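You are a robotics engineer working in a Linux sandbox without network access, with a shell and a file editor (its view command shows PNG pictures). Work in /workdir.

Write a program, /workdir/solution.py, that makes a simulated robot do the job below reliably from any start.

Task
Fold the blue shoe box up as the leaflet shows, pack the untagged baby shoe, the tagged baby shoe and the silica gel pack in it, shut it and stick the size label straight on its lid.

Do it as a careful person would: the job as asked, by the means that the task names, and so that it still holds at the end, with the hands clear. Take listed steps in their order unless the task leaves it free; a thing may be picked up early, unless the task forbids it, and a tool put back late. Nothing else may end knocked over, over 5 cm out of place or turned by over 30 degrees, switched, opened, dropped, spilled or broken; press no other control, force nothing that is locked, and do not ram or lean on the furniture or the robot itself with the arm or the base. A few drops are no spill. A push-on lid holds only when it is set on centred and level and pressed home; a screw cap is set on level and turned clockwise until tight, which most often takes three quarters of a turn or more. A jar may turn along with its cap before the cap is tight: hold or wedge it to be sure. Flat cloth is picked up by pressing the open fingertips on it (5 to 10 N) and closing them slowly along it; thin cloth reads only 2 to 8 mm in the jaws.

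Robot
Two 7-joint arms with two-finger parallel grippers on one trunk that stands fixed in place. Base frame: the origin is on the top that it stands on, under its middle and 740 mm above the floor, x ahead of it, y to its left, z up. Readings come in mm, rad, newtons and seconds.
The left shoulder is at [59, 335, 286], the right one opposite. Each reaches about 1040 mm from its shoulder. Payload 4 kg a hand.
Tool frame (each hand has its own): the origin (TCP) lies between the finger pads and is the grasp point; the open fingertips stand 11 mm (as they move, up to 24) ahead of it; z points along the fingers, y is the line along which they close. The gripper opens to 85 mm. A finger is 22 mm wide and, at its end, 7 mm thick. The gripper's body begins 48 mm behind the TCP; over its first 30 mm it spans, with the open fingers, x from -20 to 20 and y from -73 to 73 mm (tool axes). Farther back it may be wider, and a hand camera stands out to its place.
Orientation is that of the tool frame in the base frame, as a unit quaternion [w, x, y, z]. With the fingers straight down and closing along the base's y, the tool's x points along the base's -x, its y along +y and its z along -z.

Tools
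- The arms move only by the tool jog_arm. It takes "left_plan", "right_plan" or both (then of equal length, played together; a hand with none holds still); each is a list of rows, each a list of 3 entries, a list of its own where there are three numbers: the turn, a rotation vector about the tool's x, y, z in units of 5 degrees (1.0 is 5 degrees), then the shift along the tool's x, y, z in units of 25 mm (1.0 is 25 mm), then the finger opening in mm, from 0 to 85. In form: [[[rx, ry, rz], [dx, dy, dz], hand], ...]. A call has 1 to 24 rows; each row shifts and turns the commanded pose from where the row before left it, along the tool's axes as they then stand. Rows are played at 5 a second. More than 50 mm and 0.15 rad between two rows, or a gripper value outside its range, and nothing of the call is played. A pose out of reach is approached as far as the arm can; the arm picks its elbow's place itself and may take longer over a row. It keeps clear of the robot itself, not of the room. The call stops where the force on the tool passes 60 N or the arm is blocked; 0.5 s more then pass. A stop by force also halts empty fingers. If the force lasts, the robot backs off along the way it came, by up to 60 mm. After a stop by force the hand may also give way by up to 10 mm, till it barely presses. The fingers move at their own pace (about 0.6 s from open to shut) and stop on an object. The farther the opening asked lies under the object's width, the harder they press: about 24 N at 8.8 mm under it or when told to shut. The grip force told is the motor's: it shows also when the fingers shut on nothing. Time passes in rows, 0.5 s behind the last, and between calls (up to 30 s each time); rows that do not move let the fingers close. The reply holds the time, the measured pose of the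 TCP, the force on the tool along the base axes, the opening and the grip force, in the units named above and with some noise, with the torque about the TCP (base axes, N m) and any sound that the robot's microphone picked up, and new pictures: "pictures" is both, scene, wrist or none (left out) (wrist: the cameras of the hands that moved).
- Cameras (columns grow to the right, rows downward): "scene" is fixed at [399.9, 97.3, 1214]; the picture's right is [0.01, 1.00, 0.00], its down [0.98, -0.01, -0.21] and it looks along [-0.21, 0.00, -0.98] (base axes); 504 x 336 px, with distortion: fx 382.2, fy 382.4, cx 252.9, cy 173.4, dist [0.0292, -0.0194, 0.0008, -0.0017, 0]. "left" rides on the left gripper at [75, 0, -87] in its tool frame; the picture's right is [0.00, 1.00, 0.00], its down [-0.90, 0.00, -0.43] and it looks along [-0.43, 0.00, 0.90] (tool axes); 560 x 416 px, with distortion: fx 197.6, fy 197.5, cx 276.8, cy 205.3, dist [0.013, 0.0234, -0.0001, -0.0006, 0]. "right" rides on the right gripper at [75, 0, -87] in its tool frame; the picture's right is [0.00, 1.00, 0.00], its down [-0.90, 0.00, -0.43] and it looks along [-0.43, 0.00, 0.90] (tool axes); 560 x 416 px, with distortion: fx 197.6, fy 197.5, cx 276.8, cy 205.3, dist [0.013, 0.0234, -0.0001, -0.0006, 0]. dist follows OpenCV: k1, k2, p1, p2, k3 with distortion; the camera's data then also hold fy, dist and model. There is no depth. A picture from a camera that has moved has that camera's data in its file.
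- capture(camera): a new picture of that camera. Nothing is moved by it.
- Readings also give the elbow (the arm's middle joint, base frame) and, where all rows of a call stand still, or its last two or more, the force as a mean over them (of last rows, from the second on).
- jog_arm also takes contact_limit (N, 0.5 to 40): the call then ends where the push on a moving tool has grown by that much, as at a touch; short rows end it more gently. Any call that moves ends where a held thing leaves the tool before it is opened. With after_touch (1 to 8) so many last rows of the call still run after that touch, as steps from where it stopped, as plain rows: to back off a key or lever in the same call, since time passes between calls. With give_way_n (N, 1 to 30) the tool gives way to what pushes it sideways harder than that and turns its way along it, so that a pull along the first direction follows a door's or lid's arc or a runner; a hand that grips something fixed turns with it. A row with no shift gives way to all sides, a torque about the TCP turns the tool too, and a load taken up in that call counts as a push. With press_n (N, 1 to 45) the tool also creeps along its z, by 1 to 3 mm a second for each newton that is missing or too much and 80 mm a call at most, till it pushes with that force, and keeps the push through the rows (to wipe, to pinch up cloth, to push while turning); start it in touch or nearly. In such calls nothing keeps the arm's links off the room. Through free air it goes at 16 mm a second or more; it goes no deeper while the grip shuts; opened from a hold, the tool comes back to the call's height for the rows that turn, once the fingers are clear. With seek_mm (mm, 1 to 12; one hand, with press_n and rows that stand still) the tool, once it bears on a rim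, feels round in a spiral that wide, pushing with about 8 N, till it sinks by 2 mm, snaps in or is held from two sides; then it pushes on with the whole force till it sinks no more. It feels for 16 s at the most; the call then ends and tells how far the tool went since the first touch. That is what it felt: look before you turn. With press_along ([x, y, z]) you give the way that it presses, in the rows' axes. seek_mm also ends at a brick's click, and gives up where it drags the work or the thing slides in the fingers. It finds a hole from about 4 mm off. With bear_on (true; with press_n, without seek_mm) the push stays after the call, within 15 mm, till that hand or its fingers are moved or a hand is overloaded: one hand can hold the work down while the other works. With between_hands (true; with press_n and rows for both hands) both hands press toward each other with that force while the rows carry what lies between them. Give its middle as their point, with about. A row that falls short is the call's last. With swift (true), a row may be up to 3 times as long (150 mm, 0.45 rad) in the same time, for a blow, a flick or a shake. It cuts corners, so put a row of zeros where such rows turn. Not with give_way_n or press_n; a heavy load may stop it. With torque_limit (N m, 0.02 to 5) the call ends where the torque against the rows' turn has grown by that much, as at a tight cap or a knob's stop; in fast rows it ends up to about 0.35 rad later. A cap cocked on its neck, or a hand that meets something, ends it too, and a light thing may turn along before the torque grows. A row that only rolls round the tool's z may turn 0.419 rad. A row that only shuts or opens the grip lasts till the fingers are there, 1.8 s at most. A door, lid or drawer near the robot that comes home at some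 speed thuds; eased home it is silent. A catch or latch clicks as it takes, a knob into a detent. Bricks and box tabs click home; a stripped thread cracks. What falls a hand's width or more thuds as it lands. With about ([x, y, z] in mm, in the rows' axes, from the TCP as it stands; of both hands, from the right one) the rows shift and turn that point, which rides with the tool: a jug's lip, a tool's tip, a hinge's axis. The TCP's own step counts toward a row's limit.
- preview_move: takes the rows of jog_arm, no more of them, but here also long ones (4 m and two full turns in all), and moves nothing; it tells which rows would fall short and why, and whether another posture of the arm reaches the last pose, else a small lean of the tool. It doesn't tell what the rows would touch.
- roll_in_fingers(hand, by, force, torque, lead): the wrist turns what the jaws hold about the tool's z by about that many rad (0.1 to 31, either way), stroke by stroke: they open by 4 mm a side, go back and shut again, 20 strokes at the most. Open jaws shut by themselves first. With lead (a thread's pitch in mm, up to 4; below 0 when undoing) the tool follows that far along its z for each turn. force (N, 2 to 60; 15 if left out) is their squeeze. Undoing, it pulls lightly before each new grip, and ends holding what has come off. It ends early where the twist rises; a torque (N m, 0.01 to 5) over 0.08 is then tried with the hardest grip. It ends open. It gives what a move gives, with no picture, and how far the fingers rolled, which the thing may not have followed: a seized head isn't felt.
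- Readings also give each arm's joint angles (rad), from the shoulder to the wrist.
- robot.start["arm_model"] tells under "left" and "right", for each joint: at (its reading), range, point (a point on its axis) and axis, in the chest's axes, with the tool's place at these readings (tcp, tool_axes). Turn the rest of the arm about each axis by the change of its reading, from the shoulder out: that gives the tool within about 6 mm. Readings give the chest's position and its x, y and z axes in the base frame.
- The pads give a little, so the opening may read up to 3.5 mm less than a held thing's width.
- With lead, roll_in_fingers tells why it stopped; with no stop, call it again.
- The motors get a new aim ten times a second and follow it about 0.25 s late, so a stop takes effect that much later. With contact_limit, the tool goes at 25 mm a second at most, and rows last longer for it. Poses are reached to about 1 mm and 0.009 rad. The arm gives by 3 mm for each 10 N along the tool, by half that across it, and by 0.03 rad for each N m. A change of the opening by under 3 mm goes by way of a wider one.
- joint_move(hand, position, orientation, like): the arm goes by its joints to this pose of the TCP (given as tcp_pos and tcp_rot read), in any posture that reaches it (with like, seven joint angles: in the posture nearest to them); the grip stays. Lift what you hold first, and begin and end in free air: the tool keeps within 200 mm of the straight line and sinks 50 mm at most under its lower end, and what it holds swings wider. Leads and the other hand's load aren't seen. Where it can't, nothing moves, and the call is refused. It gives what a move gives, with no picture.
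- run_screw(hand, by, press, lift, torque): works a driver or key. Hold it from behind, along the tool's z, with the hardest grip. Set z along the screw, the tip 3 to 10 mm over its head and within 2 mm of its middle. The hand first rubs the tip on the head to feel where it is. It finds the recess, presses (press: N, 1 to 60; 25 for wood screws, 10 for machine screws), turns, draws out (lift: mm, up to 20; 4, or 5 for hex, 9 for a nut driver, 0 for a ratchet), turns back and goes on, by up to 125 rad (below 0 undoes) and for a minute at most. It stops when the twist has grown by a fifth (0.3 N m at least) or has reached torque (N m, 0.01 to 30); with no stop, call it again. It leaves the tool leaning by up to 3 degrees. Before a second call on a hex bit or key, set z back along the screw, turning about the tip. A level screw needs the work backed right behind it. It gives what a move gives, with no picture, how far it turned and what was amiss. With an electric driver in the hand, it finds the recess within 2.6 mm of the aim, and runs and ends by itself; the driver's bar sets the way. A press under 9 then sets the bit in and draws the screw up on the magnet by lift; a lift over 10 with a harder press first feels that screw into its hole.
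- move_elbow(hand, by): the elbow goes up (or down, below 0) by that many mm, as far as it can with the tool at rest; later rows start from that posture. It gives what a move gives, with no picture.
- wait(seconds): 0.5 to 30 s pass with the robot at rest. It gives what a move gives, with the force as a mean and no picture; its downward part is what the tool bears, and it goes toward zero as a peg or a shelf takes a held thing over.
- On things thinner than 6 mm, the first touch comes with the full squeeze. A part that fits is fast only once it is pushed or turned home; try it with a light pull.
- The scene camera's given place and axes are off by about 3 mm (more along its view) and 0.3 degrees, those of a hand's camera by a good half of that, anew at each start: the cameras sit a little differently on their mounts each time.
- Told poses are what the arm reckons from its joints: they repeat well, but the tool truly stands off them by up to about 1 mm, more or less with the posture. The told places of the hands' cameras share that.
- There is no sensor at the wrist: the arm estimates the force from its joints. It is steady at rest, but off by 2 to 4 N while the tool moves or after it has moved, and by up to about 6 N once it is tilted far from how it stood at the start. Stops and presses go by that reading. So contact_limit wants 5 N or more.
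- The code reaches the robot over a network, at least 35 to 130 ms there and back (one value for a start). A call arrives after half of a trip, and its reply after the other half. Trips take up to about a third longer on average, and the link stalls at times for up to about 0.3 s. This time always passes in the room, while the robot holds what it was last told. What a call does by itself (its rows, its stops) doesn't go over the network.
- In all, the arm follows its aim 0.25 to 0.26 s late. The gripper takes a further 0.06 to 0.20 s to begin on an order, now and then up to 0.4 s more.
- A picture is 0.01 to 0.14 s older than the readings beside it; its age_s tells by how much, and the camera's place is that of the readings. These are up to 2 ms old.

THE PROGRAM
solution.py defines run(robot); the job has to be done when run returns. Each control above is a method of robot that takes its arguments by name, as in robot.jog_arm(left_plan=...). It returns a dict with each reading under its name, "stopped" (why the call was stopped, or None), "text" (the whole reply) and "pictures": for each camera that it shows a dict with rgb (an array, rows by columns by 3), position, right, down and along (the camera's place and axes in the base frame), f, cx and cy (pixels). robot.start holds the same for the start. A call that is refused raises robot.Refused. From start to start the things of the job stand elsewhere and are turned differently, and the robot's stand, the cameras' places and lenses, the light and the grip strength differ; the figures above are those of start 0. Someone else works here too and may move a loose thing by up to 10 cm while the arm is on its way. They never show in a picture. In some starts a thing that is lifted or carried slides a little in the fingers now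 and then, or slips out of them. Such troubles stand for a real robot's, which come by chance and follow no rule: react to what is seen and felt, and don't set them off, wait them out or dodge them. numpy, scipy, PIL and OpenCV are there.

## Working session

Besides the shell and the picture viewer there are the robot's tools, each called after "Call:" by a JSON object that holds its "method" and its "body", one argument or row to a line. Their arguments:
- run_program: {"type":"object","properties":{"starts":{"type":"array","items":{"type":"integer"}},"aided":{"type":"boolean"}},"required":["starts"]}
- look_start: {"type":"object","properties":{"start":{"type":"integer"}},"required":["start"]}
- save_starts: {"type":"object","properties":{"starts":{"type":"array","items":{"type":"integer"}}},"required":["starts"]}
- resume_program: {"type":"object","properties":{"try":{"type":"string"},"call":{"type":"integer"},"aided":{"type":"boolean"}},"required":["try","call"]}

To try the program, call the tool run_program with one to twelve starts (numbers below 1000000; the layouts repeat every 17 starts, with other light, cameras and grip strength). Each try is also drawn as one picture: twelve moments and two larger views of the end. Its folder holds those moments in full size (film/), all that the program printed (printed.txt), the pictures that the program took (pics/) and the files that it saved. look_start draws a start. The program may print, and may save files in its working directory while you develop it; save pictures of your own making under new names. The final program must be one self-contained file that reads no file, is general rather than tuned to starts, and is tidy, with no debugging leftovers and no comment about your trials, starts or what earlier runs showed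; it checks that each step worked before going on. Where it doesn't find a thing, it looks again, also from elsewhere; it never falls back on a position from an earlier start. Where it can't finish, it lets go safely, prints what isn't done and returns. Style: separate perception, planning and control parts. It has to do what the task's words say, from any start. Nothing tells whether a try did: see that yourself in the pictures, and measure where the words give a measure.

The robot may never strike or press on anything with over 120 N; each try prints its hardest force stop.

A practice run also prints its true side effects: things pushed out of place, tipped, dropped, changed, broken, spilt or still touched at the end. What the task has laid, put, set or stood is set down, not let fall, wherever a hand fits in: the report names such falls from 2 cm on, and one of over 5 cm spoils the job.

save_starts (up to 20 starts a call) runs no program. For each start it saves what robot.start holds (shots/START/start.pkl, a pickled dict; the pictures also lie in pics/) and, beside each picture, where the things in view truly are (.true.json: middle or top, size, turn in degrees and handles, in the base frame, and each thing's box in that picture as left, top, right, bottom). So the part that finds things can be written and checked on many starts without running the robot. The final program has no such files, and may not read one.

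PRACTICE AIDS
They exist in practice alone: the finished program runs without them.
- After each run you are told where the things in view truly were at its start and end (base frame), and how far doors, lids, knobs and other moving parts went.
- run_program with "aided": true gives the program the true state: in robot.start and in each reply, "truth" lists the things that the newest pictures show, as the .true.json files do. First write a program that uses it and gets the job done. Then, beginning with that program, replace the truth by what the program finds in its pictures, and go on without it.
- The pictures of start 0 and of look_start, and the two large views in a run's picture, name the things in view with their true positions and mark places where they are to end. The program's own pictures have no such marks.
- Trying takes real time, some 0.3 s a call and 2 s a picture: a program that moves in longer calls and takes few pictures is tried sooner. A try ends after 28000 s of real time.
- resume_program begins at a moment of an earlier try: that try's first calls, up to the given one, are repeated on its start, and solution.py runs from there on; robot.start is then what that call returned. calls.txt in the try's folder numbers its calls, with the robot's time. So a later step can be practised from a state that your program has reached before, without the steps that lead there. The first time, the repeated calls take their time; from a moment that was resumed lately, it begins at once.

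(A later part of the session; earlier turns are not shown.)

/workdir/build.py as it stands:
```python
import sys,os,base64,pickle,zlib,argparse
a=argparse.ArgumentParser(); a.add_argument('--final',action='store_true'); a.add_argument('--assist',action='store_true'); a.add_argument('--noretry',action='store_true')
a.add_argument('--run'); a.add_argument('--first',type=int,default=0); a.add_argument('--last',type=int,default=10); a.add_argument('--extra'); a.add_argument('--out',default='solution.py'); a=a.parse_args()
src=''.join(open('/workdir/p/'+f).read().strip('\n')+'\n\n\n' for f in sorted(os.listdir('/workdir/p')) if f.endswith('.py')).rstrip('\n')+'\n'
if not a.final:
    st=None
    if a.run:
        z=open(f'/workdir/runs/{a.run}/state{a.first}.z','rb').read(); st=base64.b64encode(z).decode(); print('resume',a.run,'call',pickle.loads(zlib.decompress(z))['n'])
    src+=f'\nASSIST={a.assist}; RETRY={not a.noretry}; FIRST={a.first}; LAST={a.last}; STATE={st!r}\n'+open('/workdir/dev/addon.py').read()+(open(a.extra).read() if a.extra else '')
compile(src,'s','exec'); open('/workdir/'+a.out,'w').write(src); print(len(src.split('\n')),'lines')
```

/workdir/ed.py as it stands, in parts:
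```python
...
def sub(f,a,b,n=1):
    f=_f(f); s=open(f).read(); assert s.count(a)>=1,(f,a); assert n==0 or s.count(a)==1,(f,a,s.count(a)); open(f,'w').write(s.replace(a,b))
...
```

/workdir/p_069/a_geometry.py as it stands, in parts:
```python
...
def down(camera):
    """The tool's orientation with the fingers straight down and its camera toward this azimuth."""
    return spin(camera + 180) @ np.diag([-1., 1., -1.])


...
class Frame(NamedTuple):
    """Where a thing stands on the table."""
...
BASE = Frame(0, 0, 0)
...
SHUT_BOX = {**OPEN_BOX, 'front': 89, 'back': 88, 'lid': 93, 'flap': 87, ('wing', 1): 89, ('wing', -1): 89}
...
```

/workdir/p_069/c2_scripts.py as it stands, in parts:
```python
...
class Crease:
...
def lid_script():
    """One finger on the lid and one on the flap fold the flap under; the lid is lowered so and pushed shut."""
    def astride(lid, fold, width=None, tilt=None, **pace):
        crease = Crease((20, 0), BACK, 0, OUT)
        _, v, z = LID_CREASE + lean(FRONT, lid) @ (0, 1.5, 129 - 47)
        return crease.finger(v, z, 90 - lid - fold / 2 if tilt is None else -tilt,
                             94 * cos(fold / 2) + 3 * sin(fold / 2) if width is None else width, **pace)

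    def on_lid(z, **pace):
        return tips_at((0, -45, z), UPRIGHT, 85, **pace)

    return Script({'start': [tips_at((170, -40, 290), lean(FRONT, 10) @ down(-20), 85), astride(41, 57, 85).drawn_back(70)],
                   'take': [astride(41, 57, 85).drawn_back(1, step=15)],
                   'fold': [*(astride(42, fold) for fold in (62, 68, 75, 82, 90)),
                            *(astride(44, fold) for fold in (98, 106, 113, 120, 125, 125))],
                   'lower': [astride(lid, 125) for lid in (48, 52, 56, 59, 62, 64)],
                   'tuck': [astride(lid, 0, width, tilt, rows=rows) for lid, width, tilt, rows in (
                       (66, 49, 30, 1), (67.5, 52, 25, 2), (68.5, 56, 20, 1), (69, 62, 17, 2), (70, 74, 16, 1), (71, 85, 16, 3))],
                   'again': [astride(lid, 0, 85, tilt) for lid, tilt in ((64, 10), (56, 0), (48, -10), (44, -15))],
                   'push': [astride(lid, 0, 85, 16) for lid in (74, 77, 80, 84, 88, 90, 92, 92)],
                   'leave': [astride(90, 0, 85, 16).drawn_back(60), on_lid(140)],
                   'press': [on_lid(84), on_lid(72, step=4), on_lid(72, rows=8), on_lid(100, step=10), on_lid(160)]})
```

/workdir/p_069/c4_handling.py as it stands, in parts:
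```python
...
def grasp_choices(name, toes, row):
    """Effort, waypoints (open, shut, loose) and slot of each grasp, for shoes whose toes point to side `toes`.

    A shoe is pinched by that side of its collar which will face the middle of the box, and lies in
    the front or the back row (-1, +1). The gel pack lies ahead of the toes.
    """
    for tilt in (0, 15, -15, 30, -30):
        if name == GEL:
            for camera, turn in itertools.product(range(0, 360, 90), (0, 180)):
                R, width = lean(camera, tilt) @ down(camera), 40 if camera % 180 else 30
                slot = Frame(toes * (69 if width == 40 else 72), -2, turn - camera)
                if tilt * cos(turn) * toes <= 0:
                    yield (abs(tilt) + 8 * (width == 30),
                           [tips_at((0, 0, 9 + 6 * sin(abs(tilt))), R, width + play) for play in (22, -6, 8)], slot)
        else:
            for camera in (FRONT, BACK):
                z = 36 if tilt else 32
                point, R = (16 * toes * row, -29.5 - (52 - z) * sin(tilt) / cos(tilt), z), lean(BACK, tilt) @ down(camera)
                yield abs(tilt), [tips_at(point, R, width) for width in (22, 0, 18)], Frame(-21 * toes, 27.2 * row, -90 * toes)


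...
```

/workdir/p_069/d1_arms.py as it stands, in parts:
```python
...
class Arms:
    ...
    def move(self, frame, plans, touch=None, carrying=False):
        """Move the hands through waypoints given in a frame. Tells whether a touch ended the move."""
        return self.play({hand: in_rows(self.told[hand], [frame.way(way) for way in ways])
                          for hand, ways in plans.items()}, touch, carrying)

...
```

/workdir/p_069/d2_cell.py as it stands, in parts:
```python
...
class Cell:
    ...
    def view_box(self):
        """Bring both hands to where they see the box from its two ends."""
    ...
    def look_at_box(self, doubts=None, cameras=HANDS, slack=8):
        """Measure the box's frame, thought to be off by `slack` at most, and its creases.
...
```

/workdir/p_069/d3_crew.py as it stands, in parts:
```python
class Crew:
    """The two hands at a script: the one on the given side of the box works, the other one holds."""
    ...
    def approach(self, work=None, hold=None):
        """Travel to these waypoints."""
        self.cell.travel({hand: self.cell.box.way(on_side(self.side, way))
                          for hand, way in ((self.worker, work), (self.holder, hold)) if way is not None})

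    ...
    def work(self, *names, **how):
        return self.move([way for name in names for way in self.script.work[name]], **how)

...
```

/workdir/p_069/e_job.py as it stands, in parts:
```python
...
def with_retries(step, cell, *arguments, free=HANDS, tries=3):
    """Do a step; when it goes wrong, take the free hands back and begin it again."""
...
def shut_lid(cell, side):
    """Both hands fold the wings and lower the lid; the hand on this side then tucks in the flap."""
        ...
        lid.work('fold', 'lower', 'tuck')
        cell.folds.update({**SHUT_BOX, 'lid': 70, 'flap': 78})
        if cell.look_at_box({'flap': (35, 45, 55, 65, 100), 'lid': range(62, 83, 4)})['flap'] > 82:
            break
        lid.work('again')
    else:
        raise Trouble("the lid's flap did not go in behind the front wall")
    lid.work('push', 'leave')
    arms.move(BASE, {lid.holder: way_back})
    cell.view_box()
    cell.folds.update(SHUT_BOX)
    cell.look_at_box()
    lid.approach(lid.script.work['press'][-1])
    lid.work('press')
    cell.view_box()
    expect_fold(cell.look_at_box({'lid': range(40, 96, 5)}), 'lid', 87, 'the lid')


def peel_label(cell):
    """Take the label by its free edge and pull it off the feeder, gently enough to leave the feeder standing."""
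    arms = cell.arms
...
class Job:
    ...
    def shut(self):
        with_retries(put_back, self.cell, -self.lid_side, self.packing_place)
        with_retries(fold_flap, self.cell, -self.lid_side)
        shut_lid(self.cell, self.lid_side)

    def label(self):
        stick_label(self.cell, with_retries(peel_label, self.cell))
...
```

```bash
cd /workdir; python - <<'E'
from ed import *
sub('c4',"slot = Frame(toes * (69 if width == 40 else 72), -2, turn - camera)","slot = Frame(toes * 68, -2, turn - camera)")
sub('c4',"the front or the back row (-1, +1). The gel pack lies ahead of the toes.","the front or the back row (-1, +1). The gel pack lies ahead of the toes, clear of where the lid's wing comes down.")
sub('c2',"'press': [on_lid(84), on_lid(72, step=4),","'press': [on_lid(115), on_lid(84, step=10), on_lid(72, step=4),")
sub('e_',"""    arms.move(BASE, {lid.holder: way_back})
    cell.view_box()
    cell.folds.update(SHUT_BOX)
    cell.look_at_box()
    lid.approach(lid.script.work['press'][-1])
    lid.work('press')
    cell.view_box()
""","""    arms.move(BASE, {lid.holder: way_back})


def press_lid(cell, side):
    crew = Crew(cell, side, lid_script())
    cell.view_box()
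    cell.folds.update(SHUT_BOX)
    cell.look_at_box()
    crew.approach(crew.script.work['press'][-1])
    crew.work('press')
    cell.view_box()
""")
sub('e_',"""        shut_lid(self.cell, self.lid_side)
""","""        shut_lid(self.cell, self.lid_side)
        with_retries(press_lid, self.cell, self.lid_side)
""")
E
cat p/d1_arms.py p/d2_cell.py p/d3_crew.py
```

```text
# ======================================================================================
# Control
# ======================================================================================

class Arms:
    """Plays waypoints on the robot and keeps track of what each hand was last told."""

    def __init__(self, robot):
        self.robot = robot
        self.reading = robot.start
        self.clicks = 0
        self.told = {hand: self.measured(hand, min(85., self.width(hand))) for hand in HANDS}

    def measured(self, hand, width=None):
        w, x, y, z = self.reading[hand + '_tcp_rot']
        return Way(vec(*self.reading[hand + '_tcp_pos']), Rotation.from_quat([x, y, z, w]).as_matrix(),
                   self.told[hand].width if width is None else width)

    def width(self, hand):
        return self.reading[hand + '_width']

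    def force(self, hand):
        return vec(*self.reading[hand + '_ft_force'])

    def lag(self, hand):
        """How far the hand is pushed off the place it was told."""
        return self.measured(hand).p - self.told[hand].p

    def roll(self, hand):
        """The last joint's angle, in the sense of arm_posture."""
        return math.degrees(self.reading[hand + '_joint angles'][6]) * (-1 if hand == 'left' else 1)

    def wait(self, seconds):
        self._note(self.robot.wait(seconds=seconds))

    def picture(self, camera):
        return self.robot.capture(camera=camera)['pictures'][camera]

    def move(self, frame, plans, touch=None, carrying=False):
        """Move the hands through waypoints given in a frame. Tells whether a touch ended the move."""
        return self.play({hand: in_rows(self.told[hand], [frame.way(way) for way in ways])
                          for hand, ways in plans.items()}, touch, carrying)

    def play(self, paths, touch=None, carrying=False):
        """Play waypoints that lie one row apart; the shorter path waits at its end."""
        for attempt in range(12):
            length = max(map(len, paths.values()))
            paths = {hand: path + path[-1:] * (length - len(path)) for hand, path in paths.items()}
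            for first in range(0, length, 24):
                self._jog({hand: path[first:first + 24] for hand, path in paths.items()}, touch)
                stopped, text = self.reading['stopped'], self.reading['text']
                if stopped or 'out of reach' in text:
                    break
            else:
                return False
            self._after_stop(paths)
            let_go = re.search(r'stopped in row (\d+).*held thing left', text)
            if let_go and carrying:
                raise Slipped('the thing slipped out of the fingers')
            if let_go:
                told = first + int(let_go.group(1)) - 1
                row = min(told, 1 + min(range(told, max(first, told - 3) - 1, -1), key=lambda row: sum(
                    round(self.told[hand].apart(path[row])) for hand, path in paths.items())))
                if attempt > 2 and told == length - 1:
                    return False
            elif 'out of reach' in text:
                row = min(first + 24, length) - 1
                for hand, path in paths.items():
                    if norm(self.told[hand].p - path[row].p) > 20:
                        raise OutOfReach(hand)
                if attempt and row == length - 1:
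                    return False
            elif touch is None:
                raise Blocked('a hand was blocked')
            else:
                return True
            paths = {hand: straight(self.told[hand], path[row]) + path[row + 1:] for hand, path in paths.items()}
        raise Trouble('a move was stopped again and again')

    def true_up(self, hand):
        """A stop leaves it unsure just what a hand is told. In free air, that shows in where the hand stands."""
        told, measured = self.told[hand], self.measured(hand)
        turn = Rotation.from_matrix(measured.R @ told.R.T)
        if norm(measured.p - told.p) > 1.6:
            told = told.shifted(0.75 * (measured.p - told.p))
        if turn.magnitude() > 0.008:
            told = told.turned(Rotation.from_rotvec(0.75 * turn.as_rotvec()).as_matrix(), told.p)
        self.told[hand] = told

    def elbow(self, hand):
        return vec(*self.reading[hand + '_elbow'])

    def heading(self, hand, way):
        """The first joint's angle (rad) with which the arm reaches this waypoint elbow up."""
        x, y, _ = way.p - WRIST_TO_TCP * way.R[:, 2] - SHOULDER[hand]
        return math.atan2(y, x) * (-1 if hand == 'left' else 1)

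    def wound_up(self, hand):
        return abs(self.reading[hand + '_joint angles'][0] - self.heading(hand, self.told[hand])) > 1.7

    def unwind(self, hand, goal):
        """Rise, and go to a pose in free air by the joints, so that the arm stands elbow up again."""
        self._jog({hand: straight(self.told[hand], self.told[hand].shifted((0, 0, max(1, goal.p[2] - self.told[hand].p[2]))))})
        x, y, z, w = Rotation.from_matrix(goal.R).as_quat()
        with suppress(self.robot.Refused):
            self._note(self.robot.joint_move(hand=hand, position=goal.p.tolist(), orientation=[w, x, y, z],
                                             like=[self.heading(hand, goal), 0.3, 0, 1.6, 0, 1.3, 0]))
        self.told[hand] = self.measured(hand)

    def can_follow(self, hand, path):
        """Ask the robot whether the hand would get through these waypoints."""
        rows = self._rows(hand, path[::-math.ceil(len(path) / 24)][::-1])
        try:
            return 'fall short' not in self.robot.preview_move(**{hand + '_plan': rows})['text']
        except self.robot.Refused:
            return False

    def _rows(self, hand, path):
        return [[(Rotation.from_matrix(last.R.T @ way.R).as_rotvec(degrees=True) / 5).tolist(),
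                 (last.R.T @ (way.p - last.p) / 25).tolist(), float(way.width)] for last, way in zip([self.told[hand], *path], path)]

    def _note(self, reading):
        self.reading = reading
        self.clicks += reading['text'].count('click')

    def _jog(self, paths, touch=None):
        call = {} if touch is None else {'contact_limit': touch}
        for hand, path in paths.items():
            call[hand + '_plan'], self.told[hand] = self._rows(hand, path), path[-1]
        self._note(self.robot.jog_arm(**call))

    def _after_stop(self, moved):
        """A stop leaves both hands told to stay where they are; a hand that held on is told again."""
        stopped = self.reading['stopped']
        idle = {hand: self.told[hand] for hand in HANDS if hand not in moved}
        for hand in HANDS if stopped else moved:
            self.told[hand] = self.measured(hand)
        for hand, way in idle.items():
            if norm(way.p - self.told[hand].p) > 2.5:
                self._jog({hand: straight(self.told[hand], way.paced(8))[:24]})
                if self.reading['stopped']:
                    self.told = {each: self.measured(each) for each in HANDS}



SURE = 0.85                                 # the score from which a close view is believed
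CREASE_PLAY = {name: 5 if 'ear' in name[0] else 3 for name in PANELS if name != 'floor'}


class Cell:
    """The robot at its table: what it knows of the things there, how it finds them and how it gets about."""

    def __init__(self, robot):
        self.arms = Arms(robot)
        self.eyes = Eyes(self.arms)
        self.box, self.folds = None, {}
        self.things = {}                    # the frames of those that are still on the table
        self.packed = {}                    # the frames, in the box's frame, of those that lie in it
        self.loads = {}                     # spheres (tool frame) round what a hand carries
        self.table = None

    def room(self, but=None):
        return room_amid({**self.things, but: None}, self.table)

    def around(self, but=None):
        """Everything that stands on the table."""
        return self.room(but) + STAND + (box_solids(self.box, self.folds) if self.box else Solids())

    def arm(self, hand, way=None):
        """The solids of an arm as it stands, or as it will at a waypoint."""
        return arm_solids(hand, way) if way else arm_solids(hand, self.arms.told[hand], self.arms.elbow(hand))

    def routes_to(self, hand, goal, other_arm):
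        return routes(hand, self.arms.told[hand], self.arms.roll(hand), goal, self.around() + TABLE_TOP, other_arm,
                      self.loads.get(hand))

    def open_route(self, hand, goal, onward=()):
        """The first of the better routes that the robot can follow, with the waypoints after it, or None."""
        choices = self.routes_to(hand, goal, self.arm(other(hand)))
        least, path = next(choices)
        for cost, path in itertools.chain([(least, path)], itertools.islice(choices, 5)):
            if cost < least + 50 and self.arms.can_follow(hand, path + list(onward)):
                return path
        return None

    def travel(self, goals):
        """Take the hands through free air to these waypoints.

        An arm that is wound up is first set right. If one falls short, the other one goes first; failing that,
        both begin afresh.
        """
        for hand in goals:
            if self.arms.wound_up(hand) and hand not in self.loads:
                self.begin_afresh(hand)
        try:
            return self._travel(goals)
        except OutOfReach as trouble:
            order = sorted(goals, key=lambda hand: hand == trouble.hand)
        try:
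            for hand in order:
                self._travel({hand: goals[hand]})
        except OutOfReach:
            for hand in order[::-1]:
                self.begin_afresh(hand)
            self._travel(goals)

    def begin_afresh(self, hand):
        parked = lookout(hand, PARKED)._replace(width=self.arms.told[hand].width)
        with suppress(OutOfReach):
            self._travel({hand: parked})
        self.arms.unwind(hand, parked)

    def _travel(self, goals):
        """The hands go together where they cannot meet, else in the better order."""
        def cost(order):
            one, two = order
            return (next(self.routes_to(one, goals[one], self.arm(two)))[0]
                    + 2 * short(75, gap_between({one: [goals[one]], two: [self.arms.told[two]]}))
                    + next(self.routes_to(two, goals[two], self.arm(one, goals[one])))[0])

        order = list(goals)
        if len(goals) == 2:
            paths = {hand: next(self.routes_to(hand, goal, Solids()))[1] for hand, goal in goals.items()}
            ends = [gap_between({hand: [ways[hand]] for hand in HANDS}) - 2 for ways in (self.arms.told, goals)]
            if gap_between(paths) > min(60, *ends):
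                return self.fly(paths)
            order = min(itertools.permutations(goals), key=cost)
        for hand in order:
            path = next(self.routes_to(hand, goals[hand], self.arm(other(hand))))[1]
            if not self.arms.can_follow(hand, path):
                path = self.open_route(hand, goals[hand]) or path
            self.fly({hand: path})

    def fly(self, paths):
        """Play paths that end in free air."""
        self.arms.play(paths, carrying=any(hand in self.loads for hand in paths))
        for hand in paths:
            self.arms.true_up(hand)

    def travel_alone(self, hand, goal):
        """Take one hand there, and the other one out of its way."""
        self.travel({hand: goal, other(hand): lookout(other(hand), PARKED)})

    def view_from(self, place):
        self.travel({hand: lookout(hand, place) for hand in HANDS})
        return self.eyes.views((*HANDS, 'scene'))

    def close_view(self, point, distance=130):
        hand, way = viewpoint(point, distance, self.around(), self.arms.told, {hand: self.arms.roll(hand) for hand in HANDS})
        self.travel_alone(hand, way)
        return self.eyes.view(hand)

    def view_box(self):
        """Bring both hands to where they see the box from its two ends."""
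        goals = {}
        for side in (1, -1):
            hand = hand_on(self.box, side)
            goals.update([viewpoint(self.box.place((160 * side, -30, 0)), 230, self.around(), {hand: self.arms.told[hand]},
                                    {hand: self.arms.roll(hand)})])
        self.travel(goals)

    def shapes(self, but=None):
        """Convex pieces that cover the things found so far."""
        frames = {**self.things, **{name: self.box.frame(slot) for name, slot in self.packed.items()}}
        pieces = [piece for name, frame in frames.items() if name != but for piece in thing_shape(name, frame)]
        for hand, (middles, radii) in self.loads.items():
            way = self.arms.measured(hand)
            pieces += [capsule(middle, middle, radius + 8) for middle, radius in zip(middles @ way.R.T + way.p, radii)]
        return pieces

    def survey(self, first_pictures):
        """Find the blank, the things and the table, and calibrate the hands' cameras on the blank."""
        views = [self.eyes.view(camera, picture) for camera, picture in first_pictures.items()]
        for count, place in enumerate(LOOKOUTS):
            views += self.view_from(place)
            self.eyes.balance(views)
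            blank = find_blank(views) if count else None
            if blank:
                break
        else:
            raise Trouble('the flat box was not found')
        self.box = blank.frame
        blank = box_model({}).placed(self.box)[0][1]
        self.table = TableMap(views, blank)
        self.view_box()
        views += self.eyes.views(HANDS)
        self.eyes.balance(views)
        self.box = fit(views, box_model({}), self.box, calibrate=(*HANDS, 'scene')).frame
        for name in (UNTAGGED, TAGGED, GEL, LABEL):
            self.search(name, views)
        self.table = TableMap(views, blank + self.shapes())

    def candidates(self, name, views, hints=()):
        """Frames where the thing may be, with their scores, the likeliest first."""
        views = [view.without(self.shapes(but=name)) for view in views]
        found = find_thing(name, views, hints)
        for view in reversed(views[-8:]) if len(views) > 1 else ():
            if all(score < 0.6 for _, score in found):
                found = sorted(found + find_thing(name, [view]), key=lambda entry: -entry[1])
        return [(each.frame, score) for each, score in found
                if score > (0.2 if self.table.inside(each.frame.origin) > -40 else SURE)]

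    def recognise(self, name, view, hint):
        """Note the thing's frame if the view surely shows it near the hint."""
        for frame, score in self.candidates(name, [view], [hint]):
            if score > SURE and norm(frame.origin - hint.origin) < 130:
                turned = name == GEL and abs(wrap(frame.yaw - hint.yaw)) > 90
                self.things[name] = frame.frame(Frame(0, 0, 180 * turned))
                return True
        return False

    def expect_unmoved(self, name, hand):
        """A last look, from just before the thing."""
        found = fit([self.eyes.view(hand)], thing_model(name), self.things[name], slack=8)
        if found.quality < 0.45 or norm(found.frame.origin - self.things[name].origin) > 10:
            raise Trouble(f'the {name} is no longer where it was')

    def expect_packed(self, name, grasp):
        frame = self.box.frame(grasp.slot)
        if not (lies_in_box(name, frame, self.eyes.view(grasp.hand))
                or lies_in_box(name, frame, self.close_view(frame.origin + (0, 0, 25), 200))):
            raise Trouble(f'the {name} is not seen in the box')

    def search(self, name, views=()):
        """Look closely where the thing was last seen or where the views suggest it, then from elsewhere."""
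        views, hints = list(views), [self.things[name]] if name in self.things else []
        for place in (*LOOKOUTS, None):
            hints += [frame for frame, _ in (self.candidates(name, views)[:2] if views else ())]
            for _ in range(3):
                if hints:
                    hint = hints.pop(0)
                    close = self.close_view(hint.origin + (0, 0, LABEL_HEIGHT if name == LABEL else 25))
                    if self.recognise(name, close, hint):
                        return
                    hints[:0] = [frame for frame, score in self.candidates(name, [close])[:1]
                                 if score > 0.5 and norm(frame.origin - hint.origin) > 25]
            if place is not None:
                views, hints = views[-6:] + self.view_from(place), []
        raise Trouble(f'the {name} was not found')

    def look_at_box(self, doubts=None, cameras=HANDS, slack=8):
        """Measure the box's frame, thought to be off by `slack` at most, and its creases.

        `doubts` lists the angles that some creases may have. Returns the angles of all creases.
        """
        doubts = doubts or {}
        views = [view.without(self.shapes()) for view in self.eyes.views(cameras)]
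        for _ in range(2):
            for crease, angles in doubts.items():
                self.folds[crease] = likeliest_fold(views, self.box, self.folds, crease, angles)
            model = box_model(self.folds, CREASE_PLAY)
            found = locate(views, model, [self.box], slack) if slack > 8 else fit(views, model, self.box, slack=slack)
            if found.quality < 0.55:
                missing = {*HANDS, 'scene'} - {view.camera for view in views}
                views += [view.without(self.shapes()) for view in self.eyes.views(missing)]
                seeds = [self.box.frame(Frame(*shift)) for shift in itertools.product((-70, 0, 70), (-70, 0, 70), (-15, 0, 15))]
                found = max(fit(views, model, self.box, slack=slack), locate(views, model, seeds, 24),
                            key=lambda each: each.quality * each.support)
            if found.quality < 0.4:
                raise Trouble('the box was lost from sight')
            moved, self.box = self.box.distance(found.frame), found.frame
            if moved < 15 or not doubts:
                break
        self.folds.update({crease: found.details[crease] for crease in doubts})
        return found.details

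    def look_at_front_ear(self, hand, side, doubts=None):
        self.look_at_box(doubts)
        angle = self.folds['front ear', side] = front_ear_fold(self.eyes.latest[hand], self.box, side)
        return angle

    def look_at_label(self, hand, frame, hold):
        """How the label has shifted in the fingers, which hold it over this frame."""
        way = self.arms.measured(hand)
        model = held_label_model(frame.local(way.p + way.R[:, 2] * fingertip(0)), 90 - hold.tilt, LABEL_GRIP)
        views = self.eyes.views((other(hand), 'scene'))
        starts = [Model(model.parts, {**model.details, 'yaw': (yaw, 10), 'y': (y, 6)}) for yaw in (0, -14, 14) for y in (0, 7)]
        found = max((fit(views, start, frame, slack=0.01) for start in starts), key=lambda each: each.quality)
        if found.quality < 0.35:
            raise Slipped('the label is not in the fingers')
        return Frame(*(found.details[name] for name in ('x', 'y', 'yaw')))

    def let_go(self, hands=HANDS):
        """Set down what is carried, open the fingers, at first only a little, and take the hands back along them."""
        for hand in hands:
            if self.loads.pop(hand, None) and self.arms.width(hand) > max(4, self.arms.told[hand].width + 2):
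                way = self.arms.measured(hand)
                with suppress(Trouble):
                    self.arms.move(BASE, {hand: [way.shifted((0, 0, 30 - way.p[2]), step=12)]}, touch=10)
            way = self.arms.measured(hand, min(85., self.arms.width(hand) + 18))
            if way.p[2] < 280:
                wide = way.drawn_back(15).opened(min(85., way.width + 35))
                back = wide.drawn_back(50, step=15)
                with suppress(Trouble):
                    self.arms.move(BASE, {hand: [way.opened(way.width), wide, back, back.shifted((0, 0, 60), step=20)]}, touch=20)


class Crew:
    """The two hands at a script: the one on the given side of the box works, the other one holds."""

    def __init__(self, cell, side, script):
        self.cell, self.arms, self.side, self.script = cell, cell.arms, side, script
        self.worker, self.holder = hand_on(cell.box, side), hand_on(cell.box, -side)

    def approach(self, work=None, hold=None):
        """Travel to these waypoints."""
        self.cell.travel({hand: self.cell.box.way(on_side(self.side, way))
                          for hand, way in ((self.worker, work), (self.holder, hold)) if way is not None})

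    def move(self, ways, hand=None, **how):
        return self.arms.move(self.cell.box, {hand or self.worker: [on_side(self.side, way) for way in ways]}, **how)

    def work(self, *names, **how):
        return self.move([way for name in names for way in self.script.work[name]], **how)

    def hold(self, *names):
        self.move([way for name in names for way in self.script.hold[name]], self.holder)

    def steepen_back_wall(self, angle):
        """The holding hand, which has the back wall by its ear, turns the wall further up."""
        box = self.cell.box
        way = self.arms.told[self.holder].turned(lean(box.yaw + FRONT, angle), box.place((0, 66.5, CARD / 2)))
        self.arms.move(BASE, {self.holder: [way._replace(rows=3)]})

    def expect_card(self, what, hand=None, limits=(1.8, 6.5)):
        if not limits[0] < self.arms.width(hand or self.worker) < limits[1]:
            raise Trouble(f'{what} is not between the fingers')

    def lift_edge(self):
        """Feel for the panel's free edge, press against it and swing it up."""
        edge, box = self.script.edge, self.cell.box
        out = spin(box.yaw) @ (edge.out * (self.side, 1, 1))
        spot = box.place((edge.point + edge.out * edge.length) * (self.side, 1, 1))
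        level = -4 if self.cell.table.inside(spot) < -30 else -0.7
        for squeeze in (5.2, 6.8, 8.4, 10.5):
            told = edge.length - 7
            self.move(edge.beside(level) + [edge.against(told, level)])
            for _ in range(4):
                felt = told + self.arms.lag(self.worker) @ out
                if felt - told > squeeze - 0.8:
                    break
                told = felt - squeeze - 0.5
                self.move([edge.against(told, level)])
            arc = edge.arc(felt, felt - told, level)
            self.move(arc[:6])
            if norm(self.arms.lag(self.worker)) > 2.5:
                self.move(arc[6:])
                return
            self.move([edge.finger(edge.length + 9, 25, 6)])
        raise Trouble('the edge of a panel could not be lifted')
```

```bash
cd /workdir; python build.py --final --out /tmp/final.py; wc /tmp/final.py; awk '{ if (length($0)>120) c++; if (length($0)>130) d++; if (length($0)>140) e++ } END {print c, d, e}' /tmp/final.py; python -m pyflakes /tmp/final.py 2>&1 | head; python - <<'E'
import ast,re,collections
src=open('/tmp/final.py').read(); t=ast.parse(src)
words=collections.Counter(re.findall(r'[A-Za-z_][A-Za-z_0-9]*',src))
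for n in ast.walk(t):
    if isinstance(n,(ast.FunctionDef,ast.ClassDef)) and words[n.name]<2: print('unused',n.name)
    if isinstance(n,ast.FunctionDef):
        body=ast.get_source_segment(src,n); w=collections.Counter(re.findall(r'[A-Za-z_][A-Za-z_0-9]*',body))
        for a in n.args.args:
            if w[a.arg]<2 and a.arg!='self': print('unused arg',n.name,a.arg)
        for m in ast.walk(n):
            if isinstance(m,ast.Name) and isinstance(m.ctx,ast.Store) and w[m.id]<2 and m.id!='_': print('unused local',n.name,m.id)
for n in t.body:
    if isinstance(n,ast.Assign):
        for m in ast.walk(n):
            if isinstance(m,ast.Name) and isinstance(m.ctx,ast.Store) and words[m.id]<2: print('unused const',m.id)
    if isinstance(n,(ast.Import,ast.ImportFrom)):
        for a in n.names:
            if words[(a.asname or a.name)]<2: print('unused import',a.name)
E
which black yapf autopep8 ruff
```

```text
python3.13: No module named pyflakesTraceback (most recent call last):
  File "/workdir/build.py", line 10, in <module>
    compile(src,'s','exec'); open('/workdir/'+a.out,'w').write(src); print(len(src.split('\n')),'lines')
                             ~~~~^^^^^^^^^^^^^^^^^^^^^^^
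FileNotFoundError: [Errno 2] No such file or directory: '/workdir//tmp/final.py'
wc: /tmp/final.py: No such file or directory
awk: fatal: cannot open file `/tmp/final.py' for reading: No such file or directory
Traceback (most recent call last):
  File "<stdin>", line 2, in <module>
FileNotFoundError: [Errno 2] No such file or directory: '/tmp/final.py'
which: no black in (/usr/local/sbin:/usr/local/bin:/usr/sbin:/usr/bin:/sbin:/bin)
which: no yapf in (/usr/local/sbin:/usr/local/bin:/usr/sbin:/usr/bin:/sbin:/bin)
which: no autopep8 in (/usr/local/sbin:/usr/local/bin:/usr/sbin:/usr/bin:/sbin:/bin)
which: no ruff in (/usr/local/sbin:/usr/local/bin:/usr/sbin:/usr/bin:/sbin:/bin)
```

```bash
cd /workdir; cat p/b1_views.py p/b2_things.py
```

```text
# ======================================================================================
# Perception: pictures and model fitting
# ======================================================================================

CARD_WARMTH = -0.35                         # log(red / blue) of the card where white reads 0
NEAR = 15                                   # nothing nearer to a camera than this is drawn


def brick(x, y, z):
    """The corners of the block between these three pairs of limits."""
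    return vec(*itertools.product(x, y, z))


def capsule(one, two, radius):
    ball = vec(*(corner for corner in itertools.product((-1, 0, 1), repeat=3) if any(corner)))
    ball *= radius / norm(ball)[:, None]
    return np.vstack([one + ball, two + ball])


def hand_shape(way):
    """Convex pieces that cover a gripper."""
    half, tip = way.width / 2, fingertip(way.width)
    pieces = [brick((-38, 38), (-38, 38), (-130, -72)), brick((-18, 18), (-30, 30), (-75, -54))]
    for s in (1, -1):
        pieces += [brick((-12.5, 12.5), (s * (half - 1), s * (half + 9)), (tip - 42, tip + 1)),
                   np.vstack([brick((-15, 15), (s * half, s * (half + 16)), (tip - 32, tip - 32)),
                              brick((-20, 20), (s * (half - 3), s * (half + 28)), (tip - 52, tip - 60)),
                              brick((-20, 20), (s * 4, s * 46), (-78, -78))])]
    return [piece @ way.R.T + way.p for piece in pieces]


def robot_shape(arms, camera):
    """Convex pieces that cover the robot as it stands, for this camera."""
    pieces = [capsule(*rod) for rod in STAND_RODS]
    pieces += [capsule(vec(0, 0, 0), vec(0, 0, 100), 45), brick((-100, 62), (-25, 25), (90, 108))]
    for hand in HANDS:
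        way, elbow = arms.measured(hand, np.clip(arms.width(hand), 0, 85)), vec(*arms.reading[hand + '_elbow'])
        wrist = way.drawn_back(WRIST_TO_TCP).p
        pieces += hand_shape(way) + [capsule(wrist, elbow, 68), capsule(elbow, SHOULDER[hand], 72)]
        if hand != camera:
            pieces += [capsule(way.drawn_back(135).p, wrist, 56)]
            pieces += [block @ way.R.T + way.p for block in (brick((-64, 112), (-26, 26), (-128, -72)),
                                                             brick((20, 88), (-52, 52), (-185, -125)))]
    return pieces


class View:
    """An undistorted picture, its colour classes, and the pixels that the robot does not cover."""

    def __init__(self, camera, picture, cast, mounts, cover):
        self.camera, self.mounts = camera, mounts
        self.position = vec(*picture['position'])
        self.axes = vec(picture['right'], picture['down'], picture['along'])
        self.focal, self.centre = vec(picture['f'], picture['fy']), vec(picture['cx'], picture['cy'])
        lens = np.array([[self.focal[0], 0, self.centre[0]], [0, self.focal[1], self.centre[1]], [0, 0, 1]])
        rgb = cv2.undistort(np.float32(picture['rgb']) + 4, lens, vec(*picture['dist']))
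        self.size = rgb.shape[:2]
        self.open = ndimage.binary_erosion(rgb.min(2) > 3.9, iterations=2) & ~self.paint(cover)
        red, green, blue = np.log(np.maximum(cv2.GaussianBlur(rgb, (0, 0), 0.7), 4)).transpose(2, 0, 1)
        self.warmth, self.light, self.plain = red - blue, (red + green + blue) / 3, green - (red + blue) / 2 < 0.12
        self.colour = self.classes(cast)

    def classes(self, cast):
        """For each colour a picture that is positive inside its class and negative outside."""
        warmth = self.warmth - cast
        wood = (warmth > 0.34) & (warmth < 0.74) & (self.light > 3.4) & self.plain
        table = wood & self.open
        table_warmth, table_light = np.median([warmth[table], self.light[table]], 1) if table.sum() > 500 else (0.5, 4.6)
        light = self.light - table_light
        pale = np.minimum(table_warmth - 0.2 - warmth, warmth + 0.2) / 0.15
        orange, dark = (warmth - table_warmth - 0.22) / 0.3, np.minimum((-0.4 - light) / 0.6, (0.65 - warmth) / 0.2)
        shoe = np.max([orange + 0.2, np.minimum(pale, (warmth + 0.12) / 0.15), (-1.1 - light) / 0.5], 0)
        return {'wood': np.float32(wood) - 0.5, 'orange': orange, 'dark': dark,
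                'card': np.minimum((-0.17 - warmth) / 0.25, np.where(self.plain, 2 * (light + 0.8), -0.5)),
                'shoe': ndimage.grey_closing(shoe, 5), 'pale': ndimage.grey_closing(pale, 5),
                'white': np.minimum(np.minimum(0.25 - warmth, warmth + 0.2) / 0.15, (light - 0.05) / 0.3),
                'grey': np.minimum(np.minimum(0.2 - warmth, warmth + 0.25) / 0.15, (0.05 - light) / 0.3)}

    def without(self, pieces):
        """The same view with these pieces covered too."""
        view = copy.copy(self)
        view.open = self.open & ~self.paint(pieces)
        return view

    def local(self, points, mount=None):
        """Points in the camera's frame; a mount is a small shift (mm) and turn (degrees) of the camera."""
        mount = self.mounts.get(self.camera, np.zeros(6)) if mount is None else mount
        points = (points - self.position) @ self.axes.T - mount[:3]
        return points + np.cross(points, np.radians(mount[3:]))

    def pixels(self, local):
        return np.where(local[..., 2:] >= NEAR - 1, local[..., :2] / np.maximum(local[..., 2:], 1), 1e3) \
            * self.focal + self.centre

    def project(self, points, mount=None):
        return self.pixels(self.local(points, mount))

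    def paint(self, pieces):
        """The pixels that these convex pieces cover."""
        image = np.zeros(self.size, np.uint8)
        ends = np.cumsum([len(piece) for piece in pieces])
        for local in np.split(self.local(np.vstack(pieces)), ends[:-1]) if pieces else ():
            if local[:, 2].min() < NEAR:
                ahead, behind = local[local[:, 2] > NEAR], local[local[:, 2] <= NEAR][:, None]
                cuts = ahead + (behind - ahead) * (NEAR - ahead[:, 2:]) / (behind - ahead)[..., 2:]
                local = np.vstack([ahead, cuts.reshape(-1, 3)])
            if len(local):
                cv2.fillConvexPoly(image, cv2.convexHull(np.int32(self.pixels(local) * 8)), 1, shift=3)
        return image > 0

    def sample(self, image, pixels):
        return ndimage.map_coordinates(np.float32(image), [pixels[..., 1], pixels[..., 0]], order=1)

    def sees(self, pixels):
        return self.sample(self.open, pixels) > 0.99

    def agreement(self, pieces, colour):
        """The number of pixels of this colour that the pieces cover, less those of other colours."""
        return np.clip(self.colour[colour][self.paint(pieces) & self.open] * 4, -1, 1).sum()

    def share(self, points, colour):
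        """Which share of these points has the colour, or None if they are hidden."""
        pixels = self.project(points)
        seen = self.sees(pixels)
        return (self.sample(self.colour[colour], pixels[seen]) > 0).mean() if seen.mean() > 0.6 else None

    def outline(self, pieces, colour, reach):
        """Probe the outline of the pieces for the colour's edge, up to `reach` pixels to either side.

        Each probe lies between two corners. Returns their numbers, the share of the way between them,
        the outline's normal, the pixel of the edge, and whether an edge was found.
        """
        probes, first = [np.zeros((0, 5))], 0
        for piece in pieces:
            local = self.local(piece)
            if local[:, 2].min() > NEAR:
                corners = self.pixels(local)
                hull = cv2.convexHull(np.float32(corners), returnPoints=False)[:, 0]
                for a, b in zip(hull, np.roll(hull, -1)):
                    along = corners[b] - corners[a]
                    count = min(80, round(norm(along) / 3))
                    probes += [[first + a, first + b, (i + 0.5) / count, along[1] / norm(along),
                                -along[0] / norm(along)] for i in range(count)]
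            first += len(piece)
        probes = np.vstack(probes)
        a, b, share, normal = probes[:, 0].astype(int), probes[:, 1].astype(int), probes[:, 2:3], probes[:, 3:]
        corners = np.vstack(pieces)
        middle = self.project(corners[a] * (1 - share) + corners[b] * share)
        keep = (self.sample(self.paint(pieces), middle + 2.5 * normal) < 0.01) \
            & self.sees(middle - 3 * normal) & self.sees(middle + 3 * normal)
        a, b, share, normal, middle = a[keep], b[keep], share[keep], normal[keep], middle[keep]

        steps = np.arange(-reach - 2, reach + 2.1, 0.5)
        profile = self.sample(np.clip(self.colour[colour], -1.5, 1.5), middle[:, None] + normal[:, None] * steps[:, None])
        inside, outside, offsets = profile[:, :-8], profile[:, 8:], steps[4:-4]
        drop = np.where((inside > 0) & (outside < 0), inside - outside, 0) / (1 + (offsets / reach) ** 2)
        best = drop.argmax(1)
        window = best[:, None] + np.arange(9)
        slope = np.maximum(-np.diff(np.take_along_axis(profile, window, 1)), 1e-6) ** 2
        offset = (slope * (steps[window[:, 1:]] - 0.25)).sum(1) / slope.sum(1)
        return a, b, share, normal, middle + normal * offset[:, None], drop.max(1) > 0.2


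class Eyes:
    """Takes pictures, and keeps what has been learnt of each camera: its colour cast and how it is mounted."""

    def __init__(self, arms):
        self.arms, self.casts, self.mounts, self.latest = arms, {}, {}, {}

    def view(self, camera, picture=None):
        picture = picture or self.arms.picture(camera)
        self.latest[camera] = View(camera, picture, self.casts.get(camera, 0), self.mounts, robot_shape(self.arms, camera))
        return self.latest[camera]

    def views(self, cameras):
        return [self.view(camera) for camera in cameras]

    def balance(self, views):
        """Take each camera's colour cast from the commonest blue in its views, which is the card's."""
        for camera in {view.camera for view in views}:
            blues = np.concatenate([view.warmth[view.open & view.plain & (view.warmth < -0.15) & (view.light > 4.7)]
                                    for view in views if view.camera == camera])
            if len(blues) > 1000:
                counts, warmths = np.histogram(blues, np.arange(-0.7, -0.14, 0.01))
                self.casts[camera] = warmths[ndimage.gaussian_filter1d(counts * 1., 1.5).argmax()] + 0.005 - CARD_WARMTH
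        for view in views:
            view.colour = view.classes(self.casts.get(view.camera, 0))


class Model(NamedTuple):
    """How a thing looks: `parts(details)` lists (colour, convex pieces) in the thing's own frame."""
    parts: object
    details: dict = {}                      # name: (expected value, spread)

    def placed(self, frame, details=None):
        details = details or {name: value for name, (value, _) in self.details.items()}
        turn, origin = spin(frame.yaw).T, frame.origin
        return [(colour, [piece @ turn + origin for piece in pieces]) for colour, pieces in self.parts(details)]


class Fit(NamedTuple):
    frame: Frame
    details: dict
    quality: float                          # the share of the visible outline that lies on an edge
    support: int                            # the number of probes that do


def align(views, model, seeds, step):
    """A few frames near the seeds at which the model covers most pixels of its colours, the best first."""
    parts = model.placed(BASE)

    def score(frame):
        turn = spin(frame.yaw).T
        return sum(view.agreement([piece @ turn + frame.origin for piece in pieces], colour)
                   for colour, pieces in parts for view in views)

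    radius = max(norm(piece[:, :2]).max() for piece in parts[0][1])
    best = [(score(seed), seed) for seed in seeds]
    for size, kept in zip(step / 2 ** np.arange(3), (4, 3, 3)):
        moves = np.vstack([np.eye(3), -np.eye(3)]) * (size, size, math.degrees(1.5 * size / radius))
        ranked, best = sorted(best, reverse=True), []
        for entry in ranked:
            if len(best) < kept and all(abs(wrap(entry[1].yaw - frame.yaw)) > 20 or norm(entry[1].origin - frame.origin) > 4 * step
                                        for _, frame in best):
                best.append(entry)
        for i in range(len(best)):
            for _ in range(8):
                top = max((score(frame), frame) for frame in (Frame(*(best[i][1] + move)) for move in moves))
                if top[0] <= best[i][0]:
                    break
                best[i] = top
    return [frame for _, frame in sorted(best, reverse=True)]


def fit(views, model, frame, calibrate=(), slack=30):
    """Move the model until its outlines lie on the pictures' edges; also corrects the named cameras' mounts."""
    names, mounts = list(model.details), views[0].mounts
    unknowns = [*zip(frame, (slack, slack, slack / 2)), *model.details.values(),
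                *[(0, spread) for spread in (1.5, 1.5, 1.5, 0.17, 0.17, 0.17)] * len(calibrate),
                (0, 0.4)]                   # last: how far blur moves all edges outward, in pixels
    expected, spread = vec(*unknowns).T
    state = expected.copy()

    def unpack(state):
        details = dict(zip(names, state[3:]))
        return model.placed(Frame(*state[:3]), details), dict(zip(calibrate, state[3 + len(names):-1].reshape(-1, 6)))

    def misses(state, probes):
        parts, trial = unpack(state)
        corners = [np.vstack(pieces) for _, pieces in parts]
        return state[-1] + np.concatenate([
            ((view.project(corners[i][a] * (1 - share) + corners[i][b] * share, trial.get(view.camera)) - edge)
             * normal).sum(1) for view, i, (a, b, share, normal, edge, _) in probes])

    for reach, tolerance in ((8, 3), (5, 2), (3, 1.2), (3, 1.2)):
        probes = [(view, i, view.outline(pieces, colour, reach))
                  for i, (colour, pieces) in enumerate(unpack(state)[0]) for view in views]
        found = np.concatenate([probe[5] for _, _, probe in probes])
        miss = misses(state, probes)
        slopes = np.column_stack([misses(state + nudge, probes) - miss for nudge in np.eye(len(state)) * 0.01]) / 0.01
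        change = np.zeros(len(state))
        for _ in range(5):
            weight = found / (1 + ((miss + slopes @ change) / tolerance) ** 2) / 1.5 ** 2
            change = np.linalg.solve((slopes.T * weight) @ slopes + np.diag(spread ** -2.),
                                     (expected - state) / spread ** 2 - slopes.T @ (weight * miss))
        state += change
        mounts.update(unpack(state)[1])
    good = found & (np.abs(miss + slopes @ change) < 1.6)
    return Fit(Frame(state[0], state[1], wrap(state[2])), dict(zip(names, state[3:])),
               good.sum() / max(len(good), 1), good.sum())


CELL = 6
GRID_X, GRID_Y = np.arange(-300, 1000, CELL), np.arange(-1000, 1000, CELL)


def from_above(views, colour, height):
    """For each cell of a level plane: in how many views it is seen, and in how many it has the colour."""
    points = np.stack(np.broadcast_arrays(GRID_X[:, None], GRID_Y, float(height)), -1)
    seen, coloured = np.zeros((2, *points.shape[:2]))
    for view in views:
        pixels = view.project(points)
        visible = view.sees(pixels)
        seen += visible
        coloured += visible & (view.sample(view.colour[colour], pixels) > 0)
    return seen, coloured


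def patches(views, colour, height, areas, gap=1):
    """The middles of the colour's patches at this height whose area (mm2) lies between the two."""
    seen, coloured = from_above(views, colour, height)
    labels, count = ndimage.label(ndimage.binary_fill_holes(ndimage.binary_closing(coloured > 0.45 * seen, np.ones((gap, gap)))))
    cells = [np.nonzero(labels == label) for label in np.nonzero(np.bincount(labels.ravel()) * CELL ** 2 > areas[0])[0][1:]]
    return [vec(GRID_X[i].mean(), GRID_Y[j].mean()) for i, j in sorted(cells, key=lambda cell: -len(cell[0]))
            if len(i) * CELL ** 2 < areas[1]]

# ======================================================================================
# Perception: the things of the job
# ======================================================================================

def box_model(folds, loose=None):
    """The box with these crease angles; `loose` tells how far some of them may be off."""
    def parts(details):
        angles = {**folds, **details}
        under, over = panel_outlines(angles, 0), panel_outlines(angles, CARD)
        return [('card', [np.vstack([under[name], over[name]]) for name in PANELS])]

    return Model(parts, {name: (folds.get(name, 0), spread) for name, spread in (loose or {}).items()})


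def mirrored(*points):
    return vec(*((s * x, y, z) for x, y, z in points for s in (1, -1)))


SHOE_FRONT = mirrored((6, 67, 4), (15, 64, 5), (22, 57, 4), (27, 44, 3), (28, 26, 2), (25, 3, 4), (9, 56, 29), (21, 46, 25),
                      (24, 14, 39), (25, 0, 41), (14, 15, 49))
SHOE_BACK = mirrored((25, 9, 3), (23, -31, 2), (21, -49, 2), (10, -59, 4), (18, -3, 50), (20, -13, 48), (20, -38, 45),
                     (15, -49, 51), (8, -54, 54))
SHOE_OPENING = mirrored((7, -9, 56), (13, -15, 51), (14, -31, 44), (12, -43, 49), (6, -48, 54))
SHOE_LEATHER = mirrored((0, 55, 29), (10, 50, 30), (20, 35, 28), (22, 20, 32), (10, 4, 50), (20, 4, 42), (22, -20, 35))
SHOE_TAG = vec(*itertools.product(range(-10, 11, 5), range(14, 39, 6), (52,)))


def thing_model(name, level=0):
    """A shoe, the gel pack or the label on its feeder, standing at this level."""
    if name == GEL:
        parts = [('pale', [np.vstack([brick((-20, 20), (-12, 12), (2, 23)), brick((-17, 17), (-15, 15), (2, 23))])])]
    elif name == LABEL:
        parts = [('white', [brick((-51, 51), (-46, 46), (LABEL_HEIGHT,))]),
                 ('grey', [brick((-57, 57), (46, 95), (LABEL_HEIGHT,))])]
    else:
        parts = [('shoe', [SHOE_FRONT, SHOE_BACK]), ('dark', [SHOE_OPENING])]
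    return Model(lambda _: [(colour, [piece + (0, 0, level) for piece in pieces]) for colour, pieces in parts])


def lid_label_model(level):
    return Model(lambda _: [('white', [brick((-51, 51), (-46, 46), (level,))])])


def held_label_model(fingertips, slope, grip):
    """The label hanging at about this slope from the fingertips, which pinch it `grip` inside its edge."""
    def parts(details):
        flat = Frame(details['x'], details['y'], details['yaw']).place(brick((-51, 51), (-46, 46), (0,))) + (0, 46 - grip, 0)
        return [('white', [fingertips + flat @ lean(BACK, details['slope']).T])]

    return Model(parts, {'x': (0, 8), 'y': (0, 6), 'yaw': (0, 10), 'slope': (slope, 10)})


def mean_share(views, points, colour, unseen=0.5):
    """Which share of these points has the colour, or `unseen` where no view shows them."""
    shares = [share for share in (view.share(points, colour) for view in views) if share is not None]
    return np.mean(shares) if shares else unseen


def locate(views, model, seeds, step):
    """The model's best fit near any of these frames."""
    return max((fit(views, model, frame, slack=12) for frame in align(views, model, seeds, step)),
               key=lambda found: found.quality * found.support)


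def turned_round(places, step, turn=360):
    return [Frame(x, y, yaw) for x, y in places for yaw in range(0, turn, step)]


def find_blank(views):
    fits = [locate(views, box_model({}), [seed.frame(Frame(0, -55, 0)) for seed in turned_round([middle], 15)], 24)
            for middle in patches(views, 'card', CARD, (25000, 200000), 3)[:2]]
    return max((found for found in fits if found.quality > 0.45), key=lambda found: found.support, default=None)


def score_thing(name, found, views):
    """How surely, from 0 to 1, a fit is this thing."""
    if name == GEL:
        ring = vec(*((36 * cos(angle), 32 * sin(angle), 0) for angle in range(0, 360, 15)))
        free = max(view.share(found.frame.place(ring), 'pale') is not None
                   and 1 - view.share(found.frame.place(ring), 'pale') for view in views)
        return found.quality * min(1, found.support / 25) * min(1, free / 0.6)
    outline = min(1, found.quality / 0.65) * min(1, found.support / 40)
    if name == LABEL:
        feeder_top = vec(*itertools.product(range(-45, 46, 15), (58, 70, 82), (LABEL_HEIGHT,)))
        return outline * min(1, mean_share(views, found.frame.place(feeder_top), 'grey') / 0.7)
    tag = mean_share(views, found.frame.place(SHOE_TAG), 'white')
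    leather = mean_share(views, found.frame.place(SHOE_LEATHER), 'orange')
    return outline * min(1, 0.2 + leather / 0.15) * np.interp(tag, (0.15, 0.65), (0.4, 1) if name == TAGGED else (1, 0.25))


def find_thing(name, views, hints=()):
    """Fits that may be this thing, with their scores, the likeliest first. Hints are frames worth trying."""
    if name == GEL:
        seeds, step = [turned_round([middle], 30, 180) for middle in patches(views, 'white', 20, (300, 4000), 2)[:8]], 6
    elif name == LABEL:
        seeds, step = [turned_round([middle], 15) for middle in patches(views, 'white', LABEL_HEIGHT, (2500, 16000))[:5]], 12
    else:
        shifts = list(itertools.product((-30, 0, 30), repeat=2))
        seeds, step = [turned_round(middle + vec(*shifts), 30) for middle in patches(views, 'orange', 30, (400, 24000), 3)[:4]], 10
    fits = [locate(views, thing_model(name), group, step) for group in seeds + [[hint] for hint in hints]]
    return sorted(((found, score_thing(name, found, views)) for found in fits), key=lambda entry: -entry[1] * entry[0].quality ** 0.1)


def lies_in_box(name, frame, view):
    """Whether the thing hides the box's floor at this place."""
    if name == GEL:
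        top = vec(*itertools.product((-10, 0, 10), (-7, 0, 7), (CARD + GEL_SIZE[2],)))
        return mean_share([view], frame.place(top), 'pale', unseen=0) > 0.3
    return mean_share([view], frame.place(np.vstack([SHOE_LEATHER, SHOE_OPENING])), 'card', unseen=1) < 0.35


def likeliest_fold(views, frame, folds, crease, angles):
    """That one of the angles at which the crease makes the box look most like the views."""
    def agreement(angle):
        pieces = box_model({**folds, crease: angle}).placed(frame)[0][1]
        return sum(view.agreement(pieces, 'card') for view in views) - 3 * abs(angle - folds.get(crease, 0))

    return max(angles, key=agreement)


def front_ear_fold(view, frame, side):
    """A front ear's angle. The flutes show as a ripple along its cut edges, even where it stands before other card."""
    def ripple(one, two):
        pixels = view.project(np.linspace(one, two, int(norm(two - one) / 0.7)))
        light = view.sample(view.light, pixels)
        return np.minimum(np.abs(light - ndimage.gaussian_filter1d(light, 4)), 0.1) * view.sees(pixels)

    def evidence(angles):
        corners = frame.place(panel_outlines({'front': angles[0], ('front ear', side): angles[1]})['front ear', side])
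        return np.concatenate([ripple(corners[4], corners[3]), ripple(corners[3], corners[2])]).mean()

    return max(itertools.product(range(74, 97, 2), range(-15, 104, 4)), key=evidence)[1]


def thing_shape(name, frame):
    """Convex pieces that cover a thing generously."""
    return [frame.place(brick(*zip(-vec(*size) / 2 - 10, vec(*size) / 2 + 10)) + middle) for middle, size in thing_blocks(name)]


class TableMap:
    """Where the table top is, and what stands on it besides the known things."""
    LAYERS = ((0, 40), (40, 90), (90, 150), (150, 210), (210, 285))

    def __init__(self, views, known):
        seen, card = from_above(views, 'card', 0)
        blank = card > 0.5 * seen
        views = [view.without(known) for view in views]
        seen, wood = from_above(views, 'wood', 0)
        bare = ndimage.binary_opening(wood > 0.5 * seen, np.ones((5, 5)))
        labels, _ = ndimage.label(ndimage.binary_dilation(bare | blank, iterations=10))
        sizes = np.bincount(labels[bare], minlength=1)
        i, j = np.nonzero(bare & (sizes[np.minimum(labels, len(sizes) - 1)] > 0.2 * sizes.max()))
        if len(i) < 100:
            raise Trouble('the table was not seen')
        self.edges = ConvexHull(np.column_stack([GRID_X[i], GRID_Y[j]])).equations
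        cells = np.stack(np.broadcast_arrays(GRID_X[:, None], GRID_Y), -1)
        solid = (seen > 0) & (self.inside(cells) > 15)
        self.gaps = []
        for low, _ in self.LAYERS:
            solid = ndimage.binary_opening(solid & (from_above(views, 'wood', low)[1] == 0), np.ones((7, 7)))
            gap = ndimage.distance_transform_edt(~solid) - ndimage.distance_transform_edt(solid)
            self.gaps.append(gap * CELL if solid.any() else np.full(solid.shape, 1e3))

    def inside(self, points):
        """How far the points lie inside the table's edge."""
        return -(points[..., :2] @ self.edges[:, :2].T + self.edges[:, 2]).max(-1)

    def to_clutter(self, points):
        i, j = (np.clip(np.round((points[:, axis] - grid[0]) / CELL), 0, len(grid) - 1).astype(int)
                for axis, grid in enumerate((GRID_X, GRID_Y)))
        beyond = np.array([(gap[i, j], points[:, 2] - high) for gap, (_, high) in zip(self.gaps, self.LAYERS)])
        return (np.linalg.norm(np.maximum(beyond, 0), axis=1) + np.minimum(beyond.max(1), 0)).min(0)
```

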